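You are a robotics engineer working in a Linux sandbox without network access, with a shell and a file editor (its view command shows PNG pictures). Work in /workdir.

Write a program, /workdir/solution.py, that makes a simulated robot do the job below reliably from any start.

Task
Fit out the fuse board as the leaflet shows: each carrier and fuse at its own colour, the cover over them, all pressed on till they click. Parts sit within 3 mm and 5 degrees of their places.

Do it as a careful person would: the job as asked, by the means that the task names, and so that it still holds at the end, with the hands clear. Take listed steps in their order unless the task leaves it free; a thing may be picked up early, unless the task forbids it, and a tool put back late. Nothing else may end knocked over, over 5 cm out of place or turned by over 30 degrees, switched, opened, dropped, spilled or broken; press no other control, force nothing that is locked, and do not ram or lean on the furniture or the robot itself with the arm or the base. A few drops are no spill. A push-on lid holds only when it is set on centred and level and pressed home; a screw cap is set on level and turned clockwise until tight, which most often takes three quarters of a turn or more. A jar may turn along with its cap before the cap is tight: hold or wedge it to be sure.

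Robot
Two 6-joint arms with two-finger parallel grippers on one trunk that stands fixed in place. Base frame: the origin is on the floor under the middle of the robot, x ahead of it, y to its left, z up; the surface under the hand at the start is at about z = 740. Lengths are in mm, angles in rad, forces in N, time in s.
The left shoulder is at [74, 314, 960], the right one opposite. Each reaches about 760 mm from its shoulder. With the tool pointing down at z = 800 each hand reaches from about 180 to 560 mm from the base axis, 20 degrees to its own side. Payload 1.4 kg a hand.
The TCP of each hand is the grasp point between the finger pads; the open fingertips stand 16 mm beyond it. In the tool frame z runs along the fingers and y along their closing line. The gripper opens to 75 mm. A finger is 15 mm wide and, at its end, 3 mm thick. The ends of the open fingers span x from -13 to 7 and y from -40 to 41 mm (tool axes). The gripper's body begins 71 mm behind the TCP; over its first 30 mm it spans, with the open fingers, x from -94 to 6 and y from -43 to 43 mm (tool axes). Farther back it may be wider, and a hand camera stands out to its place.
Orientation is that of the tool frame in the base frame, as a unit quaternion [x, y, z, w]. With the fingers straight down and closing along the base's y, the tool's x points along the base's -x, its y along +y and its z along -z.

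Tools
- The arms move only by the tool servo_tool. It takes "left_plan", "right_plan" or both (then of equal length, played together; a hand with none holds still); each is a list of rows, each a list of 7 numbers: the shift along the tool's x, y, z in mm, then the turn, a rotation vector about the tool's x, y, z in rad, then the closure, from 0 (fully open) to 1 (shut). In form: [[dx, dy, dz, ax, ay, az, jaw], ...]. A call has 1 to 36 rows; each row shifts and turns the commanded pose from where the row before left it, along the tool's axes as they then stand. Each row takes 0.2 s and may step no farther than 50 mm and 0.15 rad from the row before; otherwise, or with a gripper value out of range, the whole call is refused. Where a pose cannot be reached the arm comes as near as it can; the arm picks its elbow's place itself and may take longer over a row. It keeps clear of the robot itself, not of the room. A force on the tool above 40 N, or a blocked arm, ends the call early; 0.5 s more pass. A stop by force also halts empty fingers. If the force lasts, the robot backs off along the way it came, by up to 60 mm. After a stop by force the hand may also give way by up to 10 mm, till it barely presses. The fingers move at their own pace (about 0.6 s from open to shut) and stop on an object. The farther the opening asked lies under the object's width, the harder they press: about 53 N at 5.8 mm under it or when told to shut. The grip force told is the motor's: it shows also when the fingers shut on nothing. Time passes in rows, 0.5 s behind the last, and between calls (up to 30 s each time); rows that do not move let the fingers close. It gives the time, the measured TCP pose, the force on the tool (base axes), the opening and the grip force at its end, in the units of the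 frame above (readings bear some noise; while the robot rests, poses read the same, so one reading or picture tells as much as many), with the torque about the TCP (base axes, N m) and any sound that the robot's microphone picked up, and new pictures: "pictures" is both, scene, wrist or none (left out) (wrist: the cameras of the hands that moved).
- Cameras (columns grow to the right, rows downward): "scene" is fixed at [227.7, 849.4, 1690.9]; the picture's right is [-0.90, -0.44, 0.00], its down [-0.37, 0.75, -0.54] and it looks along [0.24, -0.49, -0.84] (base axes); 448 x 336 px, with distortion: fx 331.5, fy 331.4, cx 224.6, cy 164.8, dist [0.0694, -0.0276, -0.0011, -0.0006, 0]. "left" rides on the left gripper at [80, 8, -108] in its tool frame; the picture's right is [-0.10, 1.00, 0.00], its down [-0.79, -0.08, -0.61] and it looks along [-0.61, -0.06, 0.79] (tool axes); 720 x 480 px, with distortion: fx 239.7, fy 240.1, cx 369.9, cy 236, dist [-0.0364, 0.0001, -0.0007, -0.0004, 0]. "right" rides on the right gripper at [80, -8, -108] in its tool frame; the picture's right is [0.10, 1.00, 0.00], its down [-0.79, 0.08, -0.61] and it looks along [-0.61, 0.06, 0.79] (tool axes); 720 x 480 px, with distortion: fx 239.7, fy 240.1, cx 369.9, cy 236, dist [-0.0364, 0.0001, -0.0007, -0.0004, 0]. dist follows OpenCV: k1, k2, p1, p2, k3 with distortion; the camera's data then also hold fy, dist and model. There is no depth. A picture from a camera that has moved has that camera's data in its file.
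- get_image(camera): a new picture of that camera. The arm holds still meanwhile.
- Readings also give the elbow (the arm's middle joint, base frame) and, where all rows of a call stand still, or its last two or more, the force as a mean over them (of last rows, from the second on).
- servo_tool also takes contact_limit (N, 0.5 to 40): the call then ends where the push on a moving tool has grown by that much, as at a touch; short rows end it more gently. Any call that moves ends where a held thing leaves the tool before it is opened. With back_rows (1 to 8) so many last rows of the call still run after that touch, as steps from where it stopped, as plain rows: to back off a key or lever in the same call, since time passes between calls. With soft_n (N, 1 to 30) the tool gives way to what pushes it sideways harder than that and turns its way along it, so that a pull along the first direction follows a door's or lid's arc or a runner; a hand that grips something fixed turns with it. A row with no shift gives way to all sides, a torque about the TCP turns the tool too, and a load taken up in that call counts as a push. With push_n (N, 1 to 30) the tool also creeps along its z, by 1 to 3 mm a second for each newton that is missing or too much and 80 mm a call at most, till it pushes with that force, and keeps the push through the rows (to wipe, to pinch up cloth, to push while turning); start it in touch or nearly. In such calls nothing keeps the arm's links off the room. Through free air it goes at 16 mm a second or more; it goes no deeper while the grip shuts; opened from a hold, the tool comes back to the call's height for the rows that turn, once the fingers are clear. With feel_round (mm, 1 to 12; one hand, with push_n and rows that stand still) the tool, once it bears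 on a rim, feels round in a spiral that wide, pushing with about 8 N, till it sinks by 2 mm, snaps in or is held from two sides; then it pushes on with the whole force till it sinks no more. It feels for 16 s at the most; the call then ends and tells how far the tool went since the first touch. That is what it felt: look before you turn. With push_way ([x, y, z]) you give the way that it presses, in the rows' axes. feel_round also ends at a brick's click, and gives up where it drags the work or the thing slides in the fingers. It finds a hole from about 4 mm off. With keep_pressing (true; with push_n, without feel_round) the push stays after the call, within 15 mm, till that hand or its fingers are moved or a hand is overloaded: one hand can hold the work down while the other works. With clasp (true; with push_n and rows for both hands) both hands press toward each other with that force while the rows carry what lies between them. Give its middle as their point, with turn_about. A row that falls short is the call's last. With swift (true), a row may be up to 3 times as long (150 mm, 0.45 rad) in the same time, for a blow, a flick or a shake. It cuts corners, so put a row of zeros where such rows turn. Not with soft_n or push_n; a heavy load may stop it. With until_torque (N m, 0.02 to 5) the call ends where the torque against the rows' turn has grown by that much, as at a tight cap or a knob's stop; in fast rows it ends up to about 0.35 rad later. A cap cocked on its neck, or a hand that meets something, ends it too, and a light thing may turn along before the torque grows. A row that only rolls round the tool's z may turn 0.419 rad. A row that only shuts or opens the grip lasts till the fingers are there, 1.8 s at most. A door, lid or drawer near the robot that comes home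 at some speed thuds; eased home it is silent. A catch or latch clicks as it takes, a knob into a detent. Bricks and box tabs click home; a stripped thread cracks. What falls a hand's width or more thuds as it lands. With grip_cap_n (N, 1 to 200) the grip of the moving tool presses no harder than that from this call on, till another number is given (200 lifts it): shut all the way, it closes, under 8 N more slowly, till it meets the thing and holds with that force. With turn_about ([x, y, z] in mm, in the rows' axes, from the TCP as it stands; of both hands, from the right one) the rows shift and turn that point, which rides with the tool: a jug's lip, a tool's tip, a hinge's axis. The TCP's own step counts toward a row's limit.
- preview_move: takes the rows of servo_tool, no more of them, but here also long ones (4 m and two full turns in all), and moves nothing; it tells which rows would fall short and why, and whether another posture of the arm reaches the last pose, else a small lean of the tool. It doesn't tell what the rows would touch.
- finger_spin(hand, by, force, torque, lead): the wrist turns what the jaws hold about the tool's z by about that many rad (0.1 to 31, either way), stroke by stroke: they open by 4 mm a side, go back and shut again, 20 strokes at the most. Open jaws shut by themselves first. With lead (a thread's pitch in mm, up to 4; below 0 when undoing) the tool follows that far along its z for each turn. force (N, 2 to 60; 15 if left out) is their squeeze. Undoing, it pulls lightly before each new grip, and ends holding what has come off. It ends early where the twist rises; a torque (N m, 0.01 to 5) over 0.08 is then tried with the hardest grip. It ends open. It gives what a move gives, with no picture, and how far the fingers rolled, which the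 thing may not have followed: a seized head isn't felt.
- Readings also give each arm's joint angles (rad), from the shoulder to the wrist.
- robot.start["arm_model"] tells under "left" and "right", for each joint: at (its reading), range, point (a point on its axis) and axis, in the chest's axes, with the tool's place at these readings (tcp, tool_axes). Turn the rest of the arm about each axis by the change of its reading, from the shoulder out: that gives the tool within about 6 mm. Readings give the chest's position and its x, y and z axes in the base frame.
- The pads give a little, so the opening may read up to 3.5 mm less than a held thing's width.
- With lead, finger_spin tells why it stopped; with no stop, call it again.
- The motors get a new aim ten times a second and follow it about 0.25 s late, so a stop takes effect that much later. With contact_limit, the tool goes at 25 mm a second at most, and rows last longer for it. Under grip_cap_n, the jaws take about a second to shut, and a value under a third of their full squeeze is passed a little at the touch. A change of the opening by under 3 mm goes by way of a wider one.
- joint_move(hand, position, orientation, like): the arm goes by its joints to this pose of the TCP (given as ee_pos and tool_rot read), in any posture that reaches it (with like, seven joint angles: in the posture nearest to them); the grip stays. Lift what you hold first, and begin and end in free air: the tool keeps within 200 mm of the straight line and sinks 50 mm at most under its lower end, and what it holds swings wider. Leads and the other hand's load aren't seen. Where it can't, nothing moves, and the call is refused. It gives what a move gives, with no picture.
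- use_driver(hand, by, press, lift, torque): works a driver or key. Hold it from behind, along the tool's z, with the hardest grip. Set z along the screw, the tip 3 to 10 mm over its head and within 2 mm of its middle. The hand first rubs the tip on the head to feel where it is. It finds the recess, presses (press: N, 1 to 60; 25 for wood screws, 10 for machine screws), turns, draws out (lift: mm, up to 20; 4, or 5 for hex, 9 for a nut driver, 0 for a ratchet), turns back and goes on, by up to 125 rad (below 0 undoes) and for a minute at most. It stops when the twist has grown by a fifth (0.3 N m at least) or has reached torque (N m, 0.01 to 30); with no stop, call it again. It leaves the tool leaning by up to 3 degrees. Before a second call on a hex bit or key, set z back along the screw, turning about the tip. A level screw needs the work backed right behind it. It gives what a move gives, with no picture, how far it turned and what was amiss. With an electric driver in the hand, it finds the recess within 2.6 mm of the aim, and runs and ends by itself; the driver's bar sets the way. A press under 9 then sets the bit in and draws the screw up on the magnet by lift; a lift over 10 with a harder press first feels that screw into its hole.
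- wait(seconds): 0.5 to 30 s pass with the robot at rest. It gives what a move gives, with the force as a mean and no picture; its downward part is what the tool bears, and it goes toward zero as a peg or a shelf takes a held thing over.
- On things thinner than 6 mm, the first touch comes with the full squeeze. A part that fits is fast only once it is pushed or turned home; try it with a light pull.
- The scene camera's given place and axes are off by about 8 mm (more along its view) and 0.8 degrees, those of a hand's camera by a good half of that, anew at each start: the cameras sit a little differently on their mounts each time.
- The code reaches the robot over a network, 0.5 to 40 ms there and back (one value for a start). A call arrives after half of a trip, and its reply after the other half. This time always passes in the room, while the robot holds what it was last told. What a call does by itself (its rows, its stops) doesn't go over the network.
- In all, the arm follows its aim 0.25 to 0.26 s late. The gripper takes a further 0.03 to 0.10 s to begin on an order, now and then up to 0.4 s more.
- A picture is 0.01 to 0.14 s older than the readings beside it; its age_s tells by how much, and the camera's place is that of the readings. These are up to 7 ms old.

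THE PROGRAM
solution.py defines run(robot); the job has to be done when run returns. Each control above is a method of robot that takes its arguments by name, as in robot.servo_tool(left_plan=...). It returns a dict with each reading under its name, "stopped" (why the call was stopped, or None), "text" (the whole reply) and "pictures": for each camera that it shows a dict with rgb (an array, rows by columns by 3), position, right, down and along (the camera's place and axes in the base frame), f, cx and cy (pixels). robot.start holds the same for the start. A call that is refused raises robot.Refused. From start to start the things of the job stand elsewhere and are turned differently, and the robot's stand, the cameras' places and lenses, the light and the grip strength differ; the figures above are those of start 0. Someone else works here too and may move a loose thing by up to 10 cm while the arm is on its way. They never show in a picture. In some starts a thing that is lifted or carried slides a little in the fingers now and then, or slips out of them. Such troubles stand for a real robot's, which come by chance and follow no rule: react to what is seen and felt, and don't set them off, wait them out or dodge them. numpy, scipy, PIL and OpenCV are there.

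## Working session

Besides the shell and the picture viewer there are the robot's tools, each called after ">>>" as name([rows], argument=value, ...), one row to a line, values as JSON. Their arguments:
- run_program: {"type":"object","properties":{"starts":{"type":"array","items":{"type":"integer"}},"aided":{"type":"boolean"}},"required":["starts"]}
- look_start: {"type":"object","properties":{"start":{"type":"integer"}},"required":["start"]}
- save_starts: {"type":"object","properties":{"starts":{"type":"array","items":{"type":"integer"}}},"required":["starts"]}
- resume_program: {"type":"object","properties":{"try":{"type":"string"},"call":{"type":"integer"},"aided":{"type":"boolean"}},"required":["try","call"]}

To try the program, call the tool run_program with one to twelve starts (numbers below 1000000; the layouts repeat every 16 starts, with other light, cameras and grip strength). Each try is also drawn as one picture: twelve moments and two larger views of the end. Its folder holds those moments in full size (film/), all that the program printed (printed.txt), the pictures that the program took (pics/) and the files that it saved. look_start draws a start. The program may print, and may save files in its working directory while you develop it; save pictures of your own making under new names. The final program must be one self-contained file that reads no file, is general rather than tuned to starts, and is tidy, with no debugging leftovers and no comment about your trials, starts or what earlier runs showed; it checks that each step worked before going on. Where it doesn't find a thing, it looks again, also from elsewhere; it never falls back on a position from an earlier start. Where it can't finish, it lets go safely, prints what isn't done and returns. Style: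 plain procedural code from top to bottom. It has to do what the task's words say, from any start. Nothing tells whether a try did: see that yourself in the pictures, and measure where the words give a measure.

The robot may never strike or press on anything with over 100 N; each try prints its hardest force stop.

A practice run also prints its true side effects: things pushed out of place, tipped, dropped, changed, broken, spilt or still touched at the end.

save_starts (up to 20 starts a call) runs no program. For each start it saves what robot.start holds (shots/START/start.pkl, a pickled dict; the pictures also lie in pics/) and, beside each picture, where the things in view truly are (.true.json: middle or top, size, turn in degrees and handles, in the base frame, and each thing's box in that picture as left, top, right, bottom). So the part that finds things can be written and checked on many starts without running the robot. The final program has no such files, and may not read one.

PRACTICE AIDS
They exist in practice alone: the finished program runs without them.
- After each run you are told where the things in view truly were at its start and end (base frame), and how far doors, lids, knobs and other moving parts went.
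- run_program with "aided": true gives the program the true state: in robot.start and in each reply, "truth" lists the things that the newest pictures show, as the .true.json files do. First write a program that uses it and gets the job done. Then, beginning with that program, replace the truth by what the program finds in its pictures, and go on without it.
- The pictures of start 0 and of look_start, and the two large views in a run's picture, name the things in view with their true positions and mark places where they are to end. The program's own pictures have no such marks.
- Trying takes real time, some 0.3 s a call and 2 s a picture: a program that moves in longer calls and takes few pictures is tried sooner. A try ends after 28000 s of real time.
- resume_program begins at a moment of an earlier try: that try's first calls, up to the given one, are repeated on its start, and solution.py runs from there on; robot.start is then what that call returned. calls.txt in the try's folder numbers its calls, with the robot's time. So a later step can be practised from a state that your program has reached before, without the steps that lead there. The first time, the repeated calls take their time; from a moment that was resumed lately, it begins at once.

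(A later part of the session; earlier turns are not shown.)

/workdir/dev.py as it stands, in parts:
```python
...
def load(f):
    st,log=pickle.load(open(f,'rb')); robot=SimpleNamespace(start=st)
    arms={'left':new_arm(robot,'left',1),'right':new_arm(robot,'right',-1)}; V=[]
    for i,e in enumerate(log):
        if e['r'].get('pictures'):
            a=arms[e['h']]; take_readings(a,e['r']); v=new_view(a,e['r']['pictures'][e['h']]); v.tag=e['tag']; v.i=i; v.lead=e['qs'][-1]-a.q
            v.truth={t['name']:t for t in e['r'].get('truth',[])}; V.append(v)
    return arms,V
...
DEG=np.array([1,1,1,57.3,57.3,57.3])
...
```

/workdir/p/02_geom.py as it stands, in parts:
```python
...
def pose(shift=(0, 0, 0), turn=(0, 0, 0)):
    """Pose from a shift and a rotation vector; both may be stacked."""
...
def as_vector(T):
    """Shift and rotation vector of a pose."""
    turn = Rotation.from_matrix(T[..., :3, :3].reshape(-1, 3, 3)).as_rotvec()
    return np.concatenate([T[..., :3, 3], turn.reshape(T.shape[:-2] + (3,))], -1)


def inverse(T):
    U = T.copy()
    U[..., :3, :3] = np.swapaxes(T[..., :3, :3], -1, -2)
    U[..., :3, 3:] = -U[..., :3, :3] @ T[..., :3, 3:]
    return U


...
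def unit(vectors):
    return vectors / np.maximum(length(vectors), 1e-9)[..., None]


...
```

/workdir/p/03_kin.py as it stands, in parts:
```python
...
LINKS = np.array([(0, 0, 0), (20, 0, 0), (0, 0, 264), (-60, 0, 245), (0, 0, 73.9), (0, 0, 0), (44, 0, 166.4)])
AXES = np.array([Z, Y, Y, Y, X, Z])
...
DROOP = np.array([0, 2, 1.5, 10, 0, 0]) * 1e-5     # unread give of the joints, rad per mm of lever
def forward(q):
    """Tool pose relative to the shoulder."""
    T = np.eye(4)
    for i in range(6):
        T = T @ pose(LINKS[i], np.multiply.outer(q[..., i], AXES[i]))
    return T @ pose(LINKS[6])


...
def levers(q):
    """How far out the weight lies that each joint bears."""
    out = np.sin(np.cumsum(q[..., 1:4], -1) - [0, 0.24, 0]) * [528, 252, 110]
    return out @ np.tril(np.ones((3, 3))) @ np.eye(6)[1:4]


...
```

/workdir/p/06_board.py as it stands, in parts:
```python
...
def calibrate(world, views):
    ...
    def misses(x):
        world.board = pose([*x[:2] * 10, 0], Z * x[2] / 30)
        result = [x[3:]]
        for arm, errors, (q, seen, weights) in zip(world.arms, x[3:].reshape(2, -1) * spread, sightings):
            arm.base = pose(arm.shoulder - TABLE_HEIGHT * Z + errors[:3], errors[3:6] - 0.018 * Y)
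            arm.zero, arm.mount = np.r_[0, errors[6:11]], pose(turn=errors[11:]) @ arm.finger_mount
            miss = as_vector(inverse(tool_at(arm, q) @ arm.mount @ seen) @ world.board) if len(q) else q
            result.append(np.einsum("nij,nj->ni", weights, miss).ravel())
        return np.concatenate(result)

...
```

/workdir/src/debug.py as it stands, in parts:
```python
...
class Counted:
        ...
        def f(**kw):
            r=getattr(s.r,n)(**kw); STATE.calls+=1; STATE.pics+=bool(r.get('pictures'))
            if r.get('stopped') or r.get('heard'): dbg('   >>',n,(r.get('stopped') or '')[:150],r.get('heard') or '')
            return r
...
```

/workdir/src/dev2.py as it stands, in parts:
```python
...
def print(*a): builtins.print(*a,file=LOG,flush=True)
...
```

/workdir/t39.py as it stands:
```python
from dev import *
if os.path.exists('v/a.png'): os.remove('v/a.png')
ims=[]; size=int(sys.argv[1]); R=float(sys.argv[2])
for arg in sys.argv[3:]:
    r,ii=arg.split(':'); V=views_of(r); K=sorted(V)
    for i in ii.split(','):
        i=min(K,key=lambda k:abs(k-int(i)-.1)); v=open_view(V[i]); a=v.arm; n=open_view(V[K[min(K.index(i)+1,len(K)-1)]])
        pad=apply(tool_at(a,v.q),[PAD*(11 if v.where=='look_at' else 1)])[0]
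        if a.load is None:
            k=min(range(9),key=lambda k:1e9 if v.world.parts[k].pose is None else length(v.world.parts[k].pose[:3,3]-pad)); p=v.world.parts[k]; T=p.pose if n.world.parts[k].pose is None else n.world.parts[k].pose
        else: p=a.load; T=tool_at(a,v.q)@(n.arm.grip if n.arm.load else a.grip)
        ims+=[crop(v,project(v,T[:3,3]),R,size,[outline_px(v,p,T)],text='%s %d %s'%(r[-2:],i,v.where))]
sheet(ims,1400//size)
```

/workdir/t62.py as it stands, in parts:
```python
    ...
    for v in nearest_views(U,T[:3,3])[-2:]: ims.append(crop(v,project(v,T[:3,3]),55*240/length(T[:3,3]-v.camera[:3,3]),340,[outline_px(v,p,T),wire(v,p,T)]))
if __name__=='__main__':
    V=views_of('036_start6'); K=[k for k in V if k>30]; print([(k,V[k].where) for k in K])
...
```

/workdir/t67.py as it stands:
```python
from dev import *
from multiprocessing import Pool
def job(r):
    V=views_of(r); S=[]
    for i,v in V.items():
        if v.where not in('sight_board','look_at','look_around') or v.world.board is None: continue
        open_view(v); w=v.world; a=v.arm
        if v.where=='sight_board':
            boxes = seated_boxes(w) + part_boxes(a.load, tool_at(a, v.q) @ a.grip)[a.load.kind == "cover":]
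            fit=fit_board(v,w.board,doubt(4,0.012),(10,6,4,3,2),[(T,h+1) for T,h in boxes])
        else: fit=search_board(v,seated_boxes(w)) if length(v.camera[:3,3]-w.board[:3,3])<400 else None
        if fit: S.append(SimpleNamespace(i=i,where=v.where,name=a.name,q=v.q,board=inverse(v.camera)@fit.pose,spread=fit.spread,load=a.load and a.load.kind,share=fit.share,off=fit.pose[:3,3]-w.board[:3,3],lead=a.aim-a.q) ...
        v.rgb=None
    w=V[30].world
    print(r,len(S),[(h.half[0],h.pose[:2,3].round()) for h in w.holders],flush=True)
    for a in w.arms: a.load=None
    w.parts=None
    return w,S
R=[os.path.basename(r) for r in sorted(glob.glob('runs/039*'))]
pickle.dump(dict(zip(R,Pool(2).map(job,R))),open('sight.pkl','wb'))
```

```bash
cd /workdir && sed -i 's/w=V\[30\].world/w=V[min(k for k in V if k>=30)].world/' t67.py && python3 t67.py >/dev/null; cat > t69.py <<'E'
from dev import *
D=pickle.load(open('sight.pkl','rb'))
def frames(q):
    T=np.tile(np.eye(4),(len(q),1,1)); F=[]
    for i in range(6): T=T@pose(LINKS[i],np.outer(q[:,i],AXES[i])); F.append(T)
    return F
def feats(q):
    F=frames(q); T=F[5]
    ax=[F[i][:,:3,:3]@AXES[i] for i in range(6)]
    tq=lambda i,v:(np.cross(v,-Z)*ax[i]).sum(1)
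    return dict(z5=tq(4,T[:,:3,2]),x5=tq(4,T[:,:3,0]),x6=tq(5,T[:,:3,0]),y6=tq(5,T[:,:3,1]),x4=tq(3,T[:,:3,0]),z4=tq(3,T[:,:3,2]),l4=tq(3,F[3][:,:3,2]),l3=levers(q)[:,2]/300,l2=levers(q)[:,1]/600)
NAMES=['z5','x5','x6','y6','x4','z4','l4','l3','l2']
def model(a,q,f,x,use):
    base=pose(a.shoulder-740*Z+x[:3]*[10,4,7],x[3:6]*[.006,.01,.008]-.018*Y); qq=q+np.r_[0,x[6:11]*[.012,.02,.06,.03,.06]]+DROOP*levers(q)
    mount=pose(x[14:17]*1.5*('ms' in use),x[11:14]*(.01 if 'mr' in use else .003))@a.finger_mount
    for k,n in enumerate(NAMES):
        if n in use: qq[:,int(n[1])-1]+=x[17+k]*.01*f[n]
    T=base@forward(qq)
    if 'hs' in use: T=T@pose(x[26:29]*3)
    return T@mount
def fit(w,S,use,train=None):
    S=[s for s in S if s.name=='left']; K=[]
    for s in S:
        if all(abs(s.q-k.q).max()>.08 for k in K) and s.share>.72: K.append(s)
    a=w.arms[0]; q=np.array([s.q for s in K]); B=np.array([s.board for s in K]); f=feats(q); W=[]
    for s in K:
        T=inverse(s.board); lever=np.block([[T[:3,:3],np.cross(T[:3,3],T[:3,:3].T).T],[np.zeros((3,3)),T[:3,:3]]]); p=lever*[.7,.7,.7,.003,.003,.003]
        W.append(np.linalg.inv(np.linalg.cholesky(s.spread+p@p.T))*(train is None or s.i<=train))
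    def miss(x): return as_vector(inverse(model(a,q,f,x[3:],use)@B)@w.board@pose([*x[:2]*10,0],Z*x[2]/30))
    r=least_squares(lambda x:np.r_[x[3:],np.einsum('nij,nj->ni',W,miss(x)).ravel()],np.zeros(32),loss='soft_l1',f_scale=3,max_nfev=30)
    near=np.array([s.where=='sight_board' for s in K])
    return r.x,miss(r.x)[near]*DEG,r.cost,len(K)
if __name__=='__main__':
  for use in ([],['mr'],['ms','mr'],['z5'],['x5'],['x6'],['x4'],['l4','z4'],['l3','l2'],NAMES,NAMES+['ms','mr']):
    R=[fit(w,S,use) for w,S in D.values()]; X_=np.array([r[0] for r in R]); M=np.vstack([r[1] for r in R])
    idx=[20+NAMES.index(n) for n in use if n in NAMES]+[17,18,19]*('ms' in use)+[14,15,16]*('mr' in use)
    print(use if len(use)<5 else len(use),round(sum(r[2] for r in R)),np.sqrt((M**2).mean(0)),X_[:,idx].mean(0).round(1),X_[:,idx].std(0).round(1))
  print(sum(r[3] for r in R)); print('as run',np.sqrt((np.array([s.off for w,S in D.values() for s in S if s.where=='sight_board'])**2).mean(0)))
E
time python3 t69.py
```

```text
[] 387 [0.87 1.09 0.65 0.15 0.14 0.11] [] []
['mr'] 369 [0.83 1.1  0.66 0.15 0.14 0.12] [ 0.3 -0.5 -0.6] [0.2 0.5 0.4]
['ms', 'mr'] 264 [0.64 0.69 0.57 0.15 0.14 0.12] [ 0.9  0.2 -1.1  0.3 -0.5 -0.1] [0.3 0.1 0.8 0.3 0.5 0.1]
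['z5'] 349 [0.72 0.79 0.58 0.17 0.15 0.12] [1.3] [0.9]
['x5'] 338 [0.74 0.84 0.6  0.16 0.14 0.11] [-0.5] [0.3]
['x6'] 385 [0.87 1.09 0.65 0.15 0.14 0.11] [0.3] [0.2]
['x4'] 384 [0.85 1.08 0.65 0.16 0.14 0.11] [-0.1] [0.3]
['l4', 'z4'] 381 [0.85 1.08 0.64 0.16 0.14 0.11] [0.2 0.2] [0.2 0.2]
['l3', 'l2'] 379 [0.84 1.08 0.63 0.15 0.14 0.11] [ 0.5 -0. ] [0.3 0.3]
9 302 [0.65 0.64 0.55 0.16 0.14 0.11] [ 0.9 -0.5  0.4  0.3 -0.3  0.1  0.1  0.3 -0.2] [0.7 0.2 0.3 0.3 0.3 0.2 0.2 0.3 0.2]
11 240 [0.6  0.6  0.54 0.15 0.13 0.11] [ 0.8 -0.1  0.5  0.2  0.1 -0.  -0.   0.2 -0.2  0.8  0.2 -0.8  0.3 -0.6 -0.1] [0.7 0.1 0.3 0.4 0.2 0.1 0.1 0.3 0.2 0.3 0.1 0.7 0.3 0.4 0.1]
162
as run [0.98 1.79 1.11]
real	0m9.531s
user	0m9.537s
sys	0m0.052s
```

```bash
cd /workdir && cat > t70.py <<'E'
from dev import *
M=[]
for r in sorted(glob.glob('runs/03[679]*')):
    f=sorted(glob.glob(r+'/ck*.pkl'))
    if not f: continue
    w=pickle.load(open(f[0],'rb'))
    for a in w.arms: M.append(np.r_[(a.finger_mount[:3,3]-[80,8*a.side,-108])*[1,a.side,1]])
M=np.array(M); s=unit(np.array([80,0,-118.])); print(len(M),M.mean(0),M.std(0),(M@s).mean(),(M@s).std()/len(M)**.5)
E
python3 t70.py; cat > t71.py <<'E'
from t69 import *
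for shift in (0,1,2,3):
  for use in ([],['ms','mr'],['ms','mr','z5']):
    R=[]
    for w,S in D.values():
        a=w.arms[0]; k=a.finger_mount.copy(); a.finger_mount=pose(shift*unit(np.array([80,8,-118.])))@k
        R.append(fit(w,S,use,train=17)); a.finger_mount=k
    M=np.vstack([r[1] for r in R]); print(shift,use,round(sum(r[2] for r in R)),np.sqrt((M**2).mean(0)),abs(M).max(0)[:3],M.mean(0)[2].round(2))
E
python3 t71.py
```

```text
44 [-0.7 -0.4  1.7] [2.69 2.98 4.3 ] -1.79931461540101 0.6783243984322972
0 [] 69 [1.3  1.52 0.76 0.24 0.19 0.17] [3.62 4.84 2.69] -0.02
0 ['ms', 'mr'] 48 [1.1  1.14 0.78 0.23 0.16 0.16] [2.82 3.49 2.69] 0.21
0 ['ms', 'mr', 'z5'] 48 [1.11 1.14 0.78 0.23 0.16 0.16] [2.85 3.52 2.69] 0.2
1 [] 61 [1.07 1.22 0.75 0.23 0.18 0.16] [3.08 3.73 2.67] 0.14
1 ['ms', 'mr'] 45 [1.02 1.06 0.78 0.23 0.16 0.16] [2.52 3.   2.7 ] 0.26
1 ['ms', 'mr', 'z5'] 45 [1.02 1.06 0.78 0.23 0.16 0.16] [2.52 3.03 2.69] 0.26
2 [] 57 [0.94 1.03 0.79 0.23 0.17 0.16] [2.52 2.86 2.64] 0.3
2 ['ms', 'mr'] 44 [0.95 0.98 0.79 0.23 0.17 0.16] [2.4 2.6 2.7] 0.31
2 ['ms', 'mr', 'z5'] 44 [0.95 0.98 0.79 0.23 0.17 0.16] [2.4 2.6 2.7] 0.31
3 [] 60 [0.93 0.99 0.88 0.22 0.17 0.16] [2.35 3.14 2.62] 0.47
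3 ['ms', 'mr'] 45 [0.9  0.92 0.81 0.23 0.17 0.16] [2.36 2.65 2.7 ] 0.36
3 ['ms', 'mr', 'z5'] 45 [0.9  0.92 0.81 0.23 0.17 0.16] [2.37 2.65 2.7 ] 0.36
```

```bash
cd /workdir && grep -v nudge runs/039_start108/dev.txt | awk -F/ '$1>=209 && $1<420' | grep -v "####\|shut" | cut -c1-150 | sed 's/score \[[^]]*\]//; s/F \[.*//' | tr -s ' '; grep -h "down\|straight\|aside" runs/039_start{97,105,100,102}/dev.txt | head -24 | tr -s ' '
```

```text
209/83 !! green carrier it did not click home [None, None]
210/83 aside 1.0 [0. 0.] [405. 50. 21.]
213/83 down [-1.6 2.6 -6.5] [-0.7 0.7 0. ]
218/83 straight [ 1.1 -0.7 0.9] [0.2 0. 0. ]
242/93 == green carrier [405.4 58. 21. ] tilt 0 left lean 18 width 26 x 0 cost 0.6 seat roll 0 
245/94 track 0.00 [0. 0. 0. 0. 0. 0.]
245/94 !! green carrier it is no longer where it was [None, None]
271/105 == green carrier [382.9 136.5 13. ] tilt 90 left lean -42 width 68 x 0 cost 6.4 [370. 575. 21.] 
273/106 track 0.68 [-1.8 -0.7 -5.4 -0. -0.1 -0. ]
277/107 track 0.71 [-2.3 -1.9 -5.5 -0.1 -0.1 -0.1]
280/108 track 0.59 [-0.2 0.2 -0.6 -0. -0.2 -0.1]
281/108 at grasp [ 0.4 0.1 0.6 0. -0.3 -0. ] pad [392.1 140.7 9.9] 
283/109 grip share 0.50 change [ 0. 0. -0.2 0. 0. 0. ]
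289/110 down [-3.8 -1.3 -9.4] [ 1. 1. -0.]
291/110 straight [ 0.1 0.2 -0. ] [ 0.3 0. -0.1]
299/112 == green carrier [386.8 559.7 13. ] tilt 90 left lean 84 width 68 x 0 cost 9.2 [370. 225. 13.] 
302/114 track 0.76 [ 0.6 -0. -0.9 0. 0.3 -0. ]
305/115 track 0.84 [ 2.9 -0. -2.9 -0. 0.4 0. ]
308/116 track 0.84 [-2.1 -0. 0.6 -0. 0.1 -0. ]
310/117 track 0.71 [ 1.7 -0. 0.6 0. -0. 0. ]
314/117 at grasp [-0.2 -0.2 0.8 0.2 -0.2 -0.1] pad [388.4 562.1 12.2] 
316/118 grip share 0.83 change [ 0. 0. -1. 0. 0.1 0. ]
321/119 down [ 2.7 -0.9 1. ] [ 0. 0.1 -0.1]
321/119 straight [ 0. 0. -0.] [ 0. 0.1 -0.1]
330/122 == green carrier [372.1 222.6 13. ] tilt 91 left lean 54 width 68 x 0 cost 5.8 [370. 155. 21.] 
332/123 track 0.61 [ 1.4 -0. -1.1 0. -0.8 0. ]
334/124 track 0.79 [ 0.1 -0. -1. -0. 0.5 -0. ]
337/125 track 0.74 [ 0. 0. 0.3 0. -0.1 0. ]
339/125 at grasp [-0.1 -0.2 1.1 0.1 -0.1 0.3] pad [373.3 222.4 12. ] 
341/126 grip share 0.68 change [-0.1 0. -0.9 0. -0.1 0. ]
346/127 down [ 2. -2. 1.2] [ 0.3 -0.1 0.1]
350/127 straight [0. 0. 0.8] [0.2 0. 0.1]
358/129 == green carrier [347.9 136. 13. ] tilt 90 left lean -42 width 68 x 0 cost 6.4 [370. 575. 21.] 
361/130 track 0.44 [ 0.5 0.1 8.9 0. -0.2 -0. ]
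365/131 track 0.48 [-0.3 -1. -5.1 -0. 0.3 0.1]
368/132 track 0.57 [ 0.6 0.2 -0.5 -0. 0.1 -0. ]
371/132 at grasp [-0.1 0.2 -0.6 0.1 0.5 0.1] pad [342.9 132.3 12.7] 
373/133 grip share 0.54 change [-0. 0. -0.1 0. 0. 0. ]
379/134 down [-0.6 -0.3 3.9] [-0.8 0. 0.5]
384/134 straight [-0.1 0.6 1.1] [ 0. -0.3 0.2]
392/136 == green carrier [343.8 588.9 13. ] tilt 90 left lean 54 width 68 x 0 cost 5.7 [370. 155. 21.] 
394/137 track 0.70 [-2.2 0. 1.5 0. 0.8 -0. ]
397/138 track 0.64 [ 2. -0. 0.3 -0. -0.2 0. ]
399/139 track 0.58 [ 0.5 -0. -0.2 0. 0. 0. ]
400/139 at grasp [-0.8 0.7 0.5 0.1 -0.2 0. ] pad [339.5 590.2 12.1] 
402/140 grip share 0.65 change [-0. -0. 0.6 -0. -0.1 0. ]
408/141 down [ 1.3 -1.3 1.6] [0.4 0.1 0.1]
410/141 straight [ 0.6 -0.1 0.9] [ 0.1 -0.2 0.1]
418/143 == green carrier [371.8 151.9 21. ] tilt 0 left lean 18 width 26 x 0 cost 0.6 seat roll 0 
166/67 aside 1.4 [0. 0.] [475. 400. 21.]
169/67 down [1.4 2.6 0.2] [-0.8 0.6 -0.2]
174/67 straight [ 0.8 -0.6 1.2] [-0.1 0.1 -0. ]
214/81 down [ 0.3 1.3 -1.7] [ 0.5 -0.3 -0.2]
219/81 straight [0.7 0.3 0.9] [ 0.3 -0.3 -0. ]
533/199 aside 0.8 [0. 0.] [475. 400. 7.]
536/199 down [-0.4 0. 1.3] [-0.1 -0. 0.1]
536/199 straight [0. 0. 0.] [-0.1 -0. 0.1]
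663/249 aside 1.9 [0. 0.] [475. 400. 30.]
666/249 down [-0.3 -3.3 1.8] [-0.7 0.5 -0.4]
666/249 straight [ 0. -0. -0.] [-0.7 0.5 -0.4]
402/124 aside 11.9 [2. 0.] [405. 540. 51.]
406/124 down [ -4.4 -1.3 -10.5] [ 1.3 1.1 -0.1]
411/124 straight [-0.6 0.2 -1.8] [ 1.2 0.2 -0.1]
449/138 aside 1.4 [0. 0.] [370. 575. 21.]
453/138 down [-2.8 -2.6 -6.8] [ 0.9 0.8 -0.2]
455/138 straight [-0.2 0.7 0.1] [ 0.6 0.2 -0.1]
53/21 aside 1.1 [0. 0.] [475. 400. 21.]
56/21 down [-1.5 0.5 -1.3] [-0.5 0. 0. ]
61/21 straight [ 1.4 -1.3 1.5] [ 0. 0.2 -0.2]
289/98 down [-1.9 -1.4 -2.1] [-0.2 0.4 0.1]
289/98 straight [0. 0. 0.] [-0.2 0.4 0.1]
387/131 down [-0.4 0.4 -1.8] [-0.2 0.4 -0.1]
387/131 straight [ 0. -0. 0.] [-0.2 0.4 -0.1]
```

```bash
cd /workdir && python3 t39.py 280 130 039_start108:94,108,109,110,132,133,200,199 039_start100:20,21 039_start102:39,40 039_start96:196,197 039_start97:53
```

```text
(no output)
```

View /workdir/v/a.png

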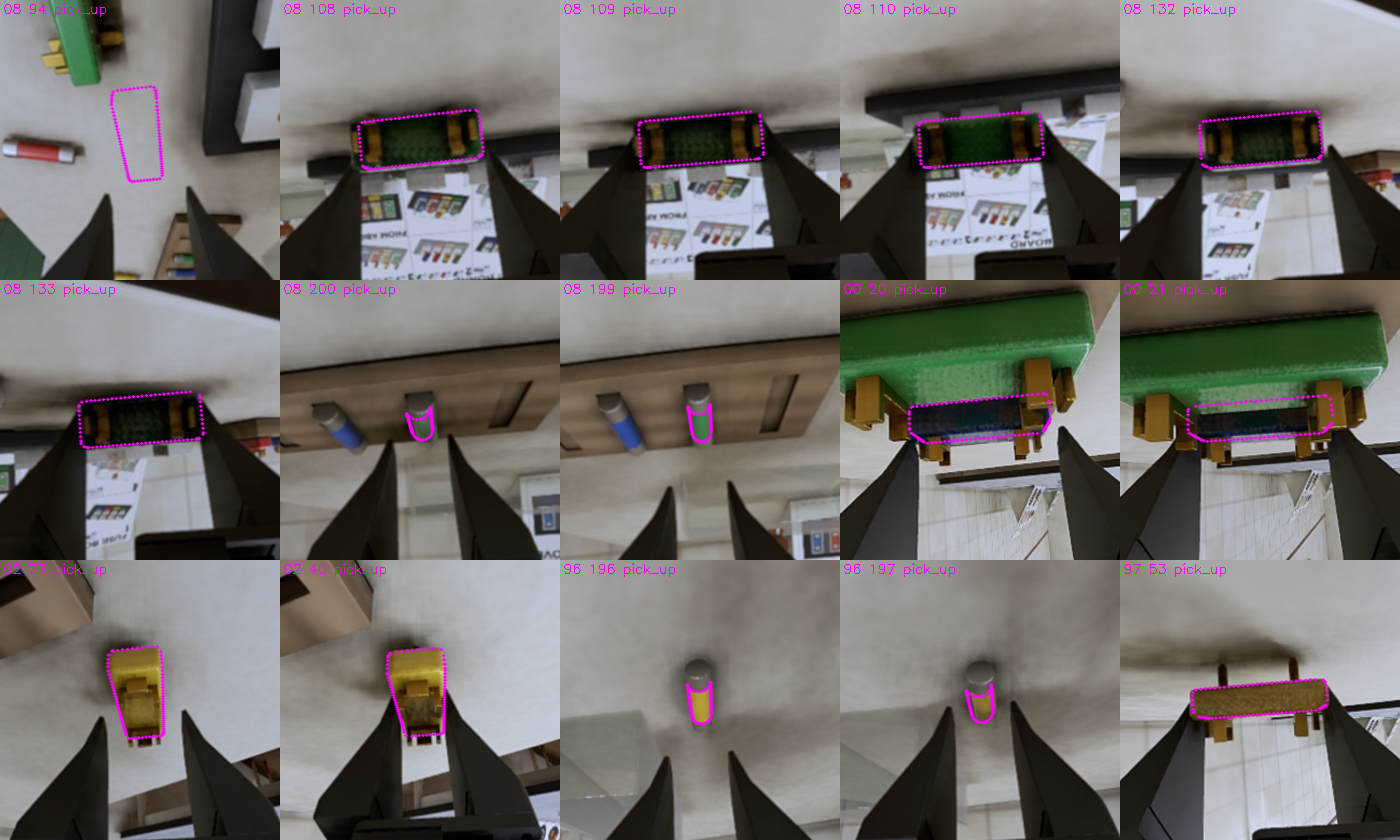

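```bash
cd /workdir && grep -v nudge runs/039_start96/dev.txt | awk -F/ '$1>=200 && $1<330' | grep -v "####\|shut" | cut -c1-150 | sed 's/score \[[^]]*\]//; s/board.*//' | tr -s ' ' | grep -B1 -A2 "landed\|press" | head -42; python3 t39.py 350 90 039_start96:80,81,82,84 039_start110:180,181 039_start102:171,172
```

```text
210/79 off seat [ 0.7 0.2 5.8 -0.5 -0. -0. ] true [ 1.2 -0.1 6. ] yaw 0 tilt 9 
210/79 landed [ 0.4 -0.6 -0.7] corrected [0.1 0. 0. ]
211/79 push pad [524.1 307.7 72. ] F [-1.4, -0.3, 16.9] gap 12.5 
212/79 press pad [522.5 307.5 67.3] F [0.0, 0.5, 25.8] gap 12.5 
214/80 SLIDE [-0.5 -5.7] 0.67 0.88
214/80 off seat [ 0.4 0.4 3.1 0.1 -6.1 0.3] true [ 1.2 -0.1 2. ] yaw -1 tilt 10 
--
221/81 push pad [524. 308.6 69.4] F [-4.5, -1.0, 17.6] gap 12.4 
222/81 press pad [520.7 308.9 62.7] F [-1.1, -1.1, 34.1] gap 12.4 
225/83 off seat [ 0.5 0.3 2.5 1.3 -6.3 0.3] true [ 1.2 -0.1 2. ] yaw -1 tilt 9 
226/84 off seat [ 0.5 0.3 2.6 1.2 -6.3 0.3] true [ 1.2 -0.1 2. ] yaw -1 tilt 9 
--
246/91 off seat [ 0.3 0.5 5.8 -0.2 -0.4 -0.1] true [ 1.2 -0.1 6. ] yaw 0 tilt 8 
246/91 landed [ 0.5 -0.2 -0.7] corrected [0.3 0.3 0. ]
247/91 push pad [524.7 306.8 72. ] F [-5.6, 1.2, 18.4] gap 12.4 
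248/91 press pad [522.7 306.7 67.9] F [-0.1, 0.8, 26.6] gap 12.5 
250/92 SLIDE [ 0. -4.3] 0.76 0.94
250/92 off seat [ 0.1 0.5 3.4 0. -4.7 0.4] true [ 1.2 -0.1 3. ] yaw 0 tilt 9 
--
257/93 push pad [524.1 306.4 72.8] F [-5.8, 0.1, 16.9] gap 12.0 
258/93 press pad [520.6 306.8 65.5] F [-1.2, 1.2, 32.1] gap 12.1 
260/94 off seat [ 0.3 0.3 2.1 1.4 -5.1 0.8] true [ 1.2 -0.1 2. ] yaw -1 tilt 10 
261/95 off seat [ 0.3 0.3 2.2 1.3 -5.1 0.8] true [ 1.2 -0.1 2. ] yaw -1 tilt 10 
--
277/99 off seat [ 1.6 0. 5.6 0. -2. -0. ] true [ 2.1 -0.3 6. ] yaw -1 tilt 10 
277/99 landed [ 0.1 -0.4 -0.9] corrected [-0.1 0.2 0. ]
278/99 push pad [524.8 306.5 73.6] F [0.4, 0.1, 16.4] gap 12.1 
279/99 press pad [522.7 306.1 69.9] F [1.8, -0.8, 26.9] gap 12.1 
281/100 off seat [ 0.6 0.2 3. 0.4 -2.2 0.4] true [ 2.1 -0.3 2. ] yaw -1 tilt 11 
286/101 grip share 0.64 change [-1. -0.3 0. -0. -0. 0. ]
287/101 push pad [525. 304.2 73.6] F [-5.9, 0.7, 16.8] gap 12.1 
288/101 press pad [520.8 304.5 66.8] F [-0.3, -0.2, 31.6] gap 12.1 
291/103 off seat [ 0.6 -0.2 2.6 1.6 -2. 0.6] true [ 2.1 -0.3 2. ] yaw -1 tilt 10 
292/104 off seat [ 0.5 -0.2 2.7 1.6 -2. 0.6] true [ 2.1 -0.3 2. ] yaw -1 tilt 10 
```

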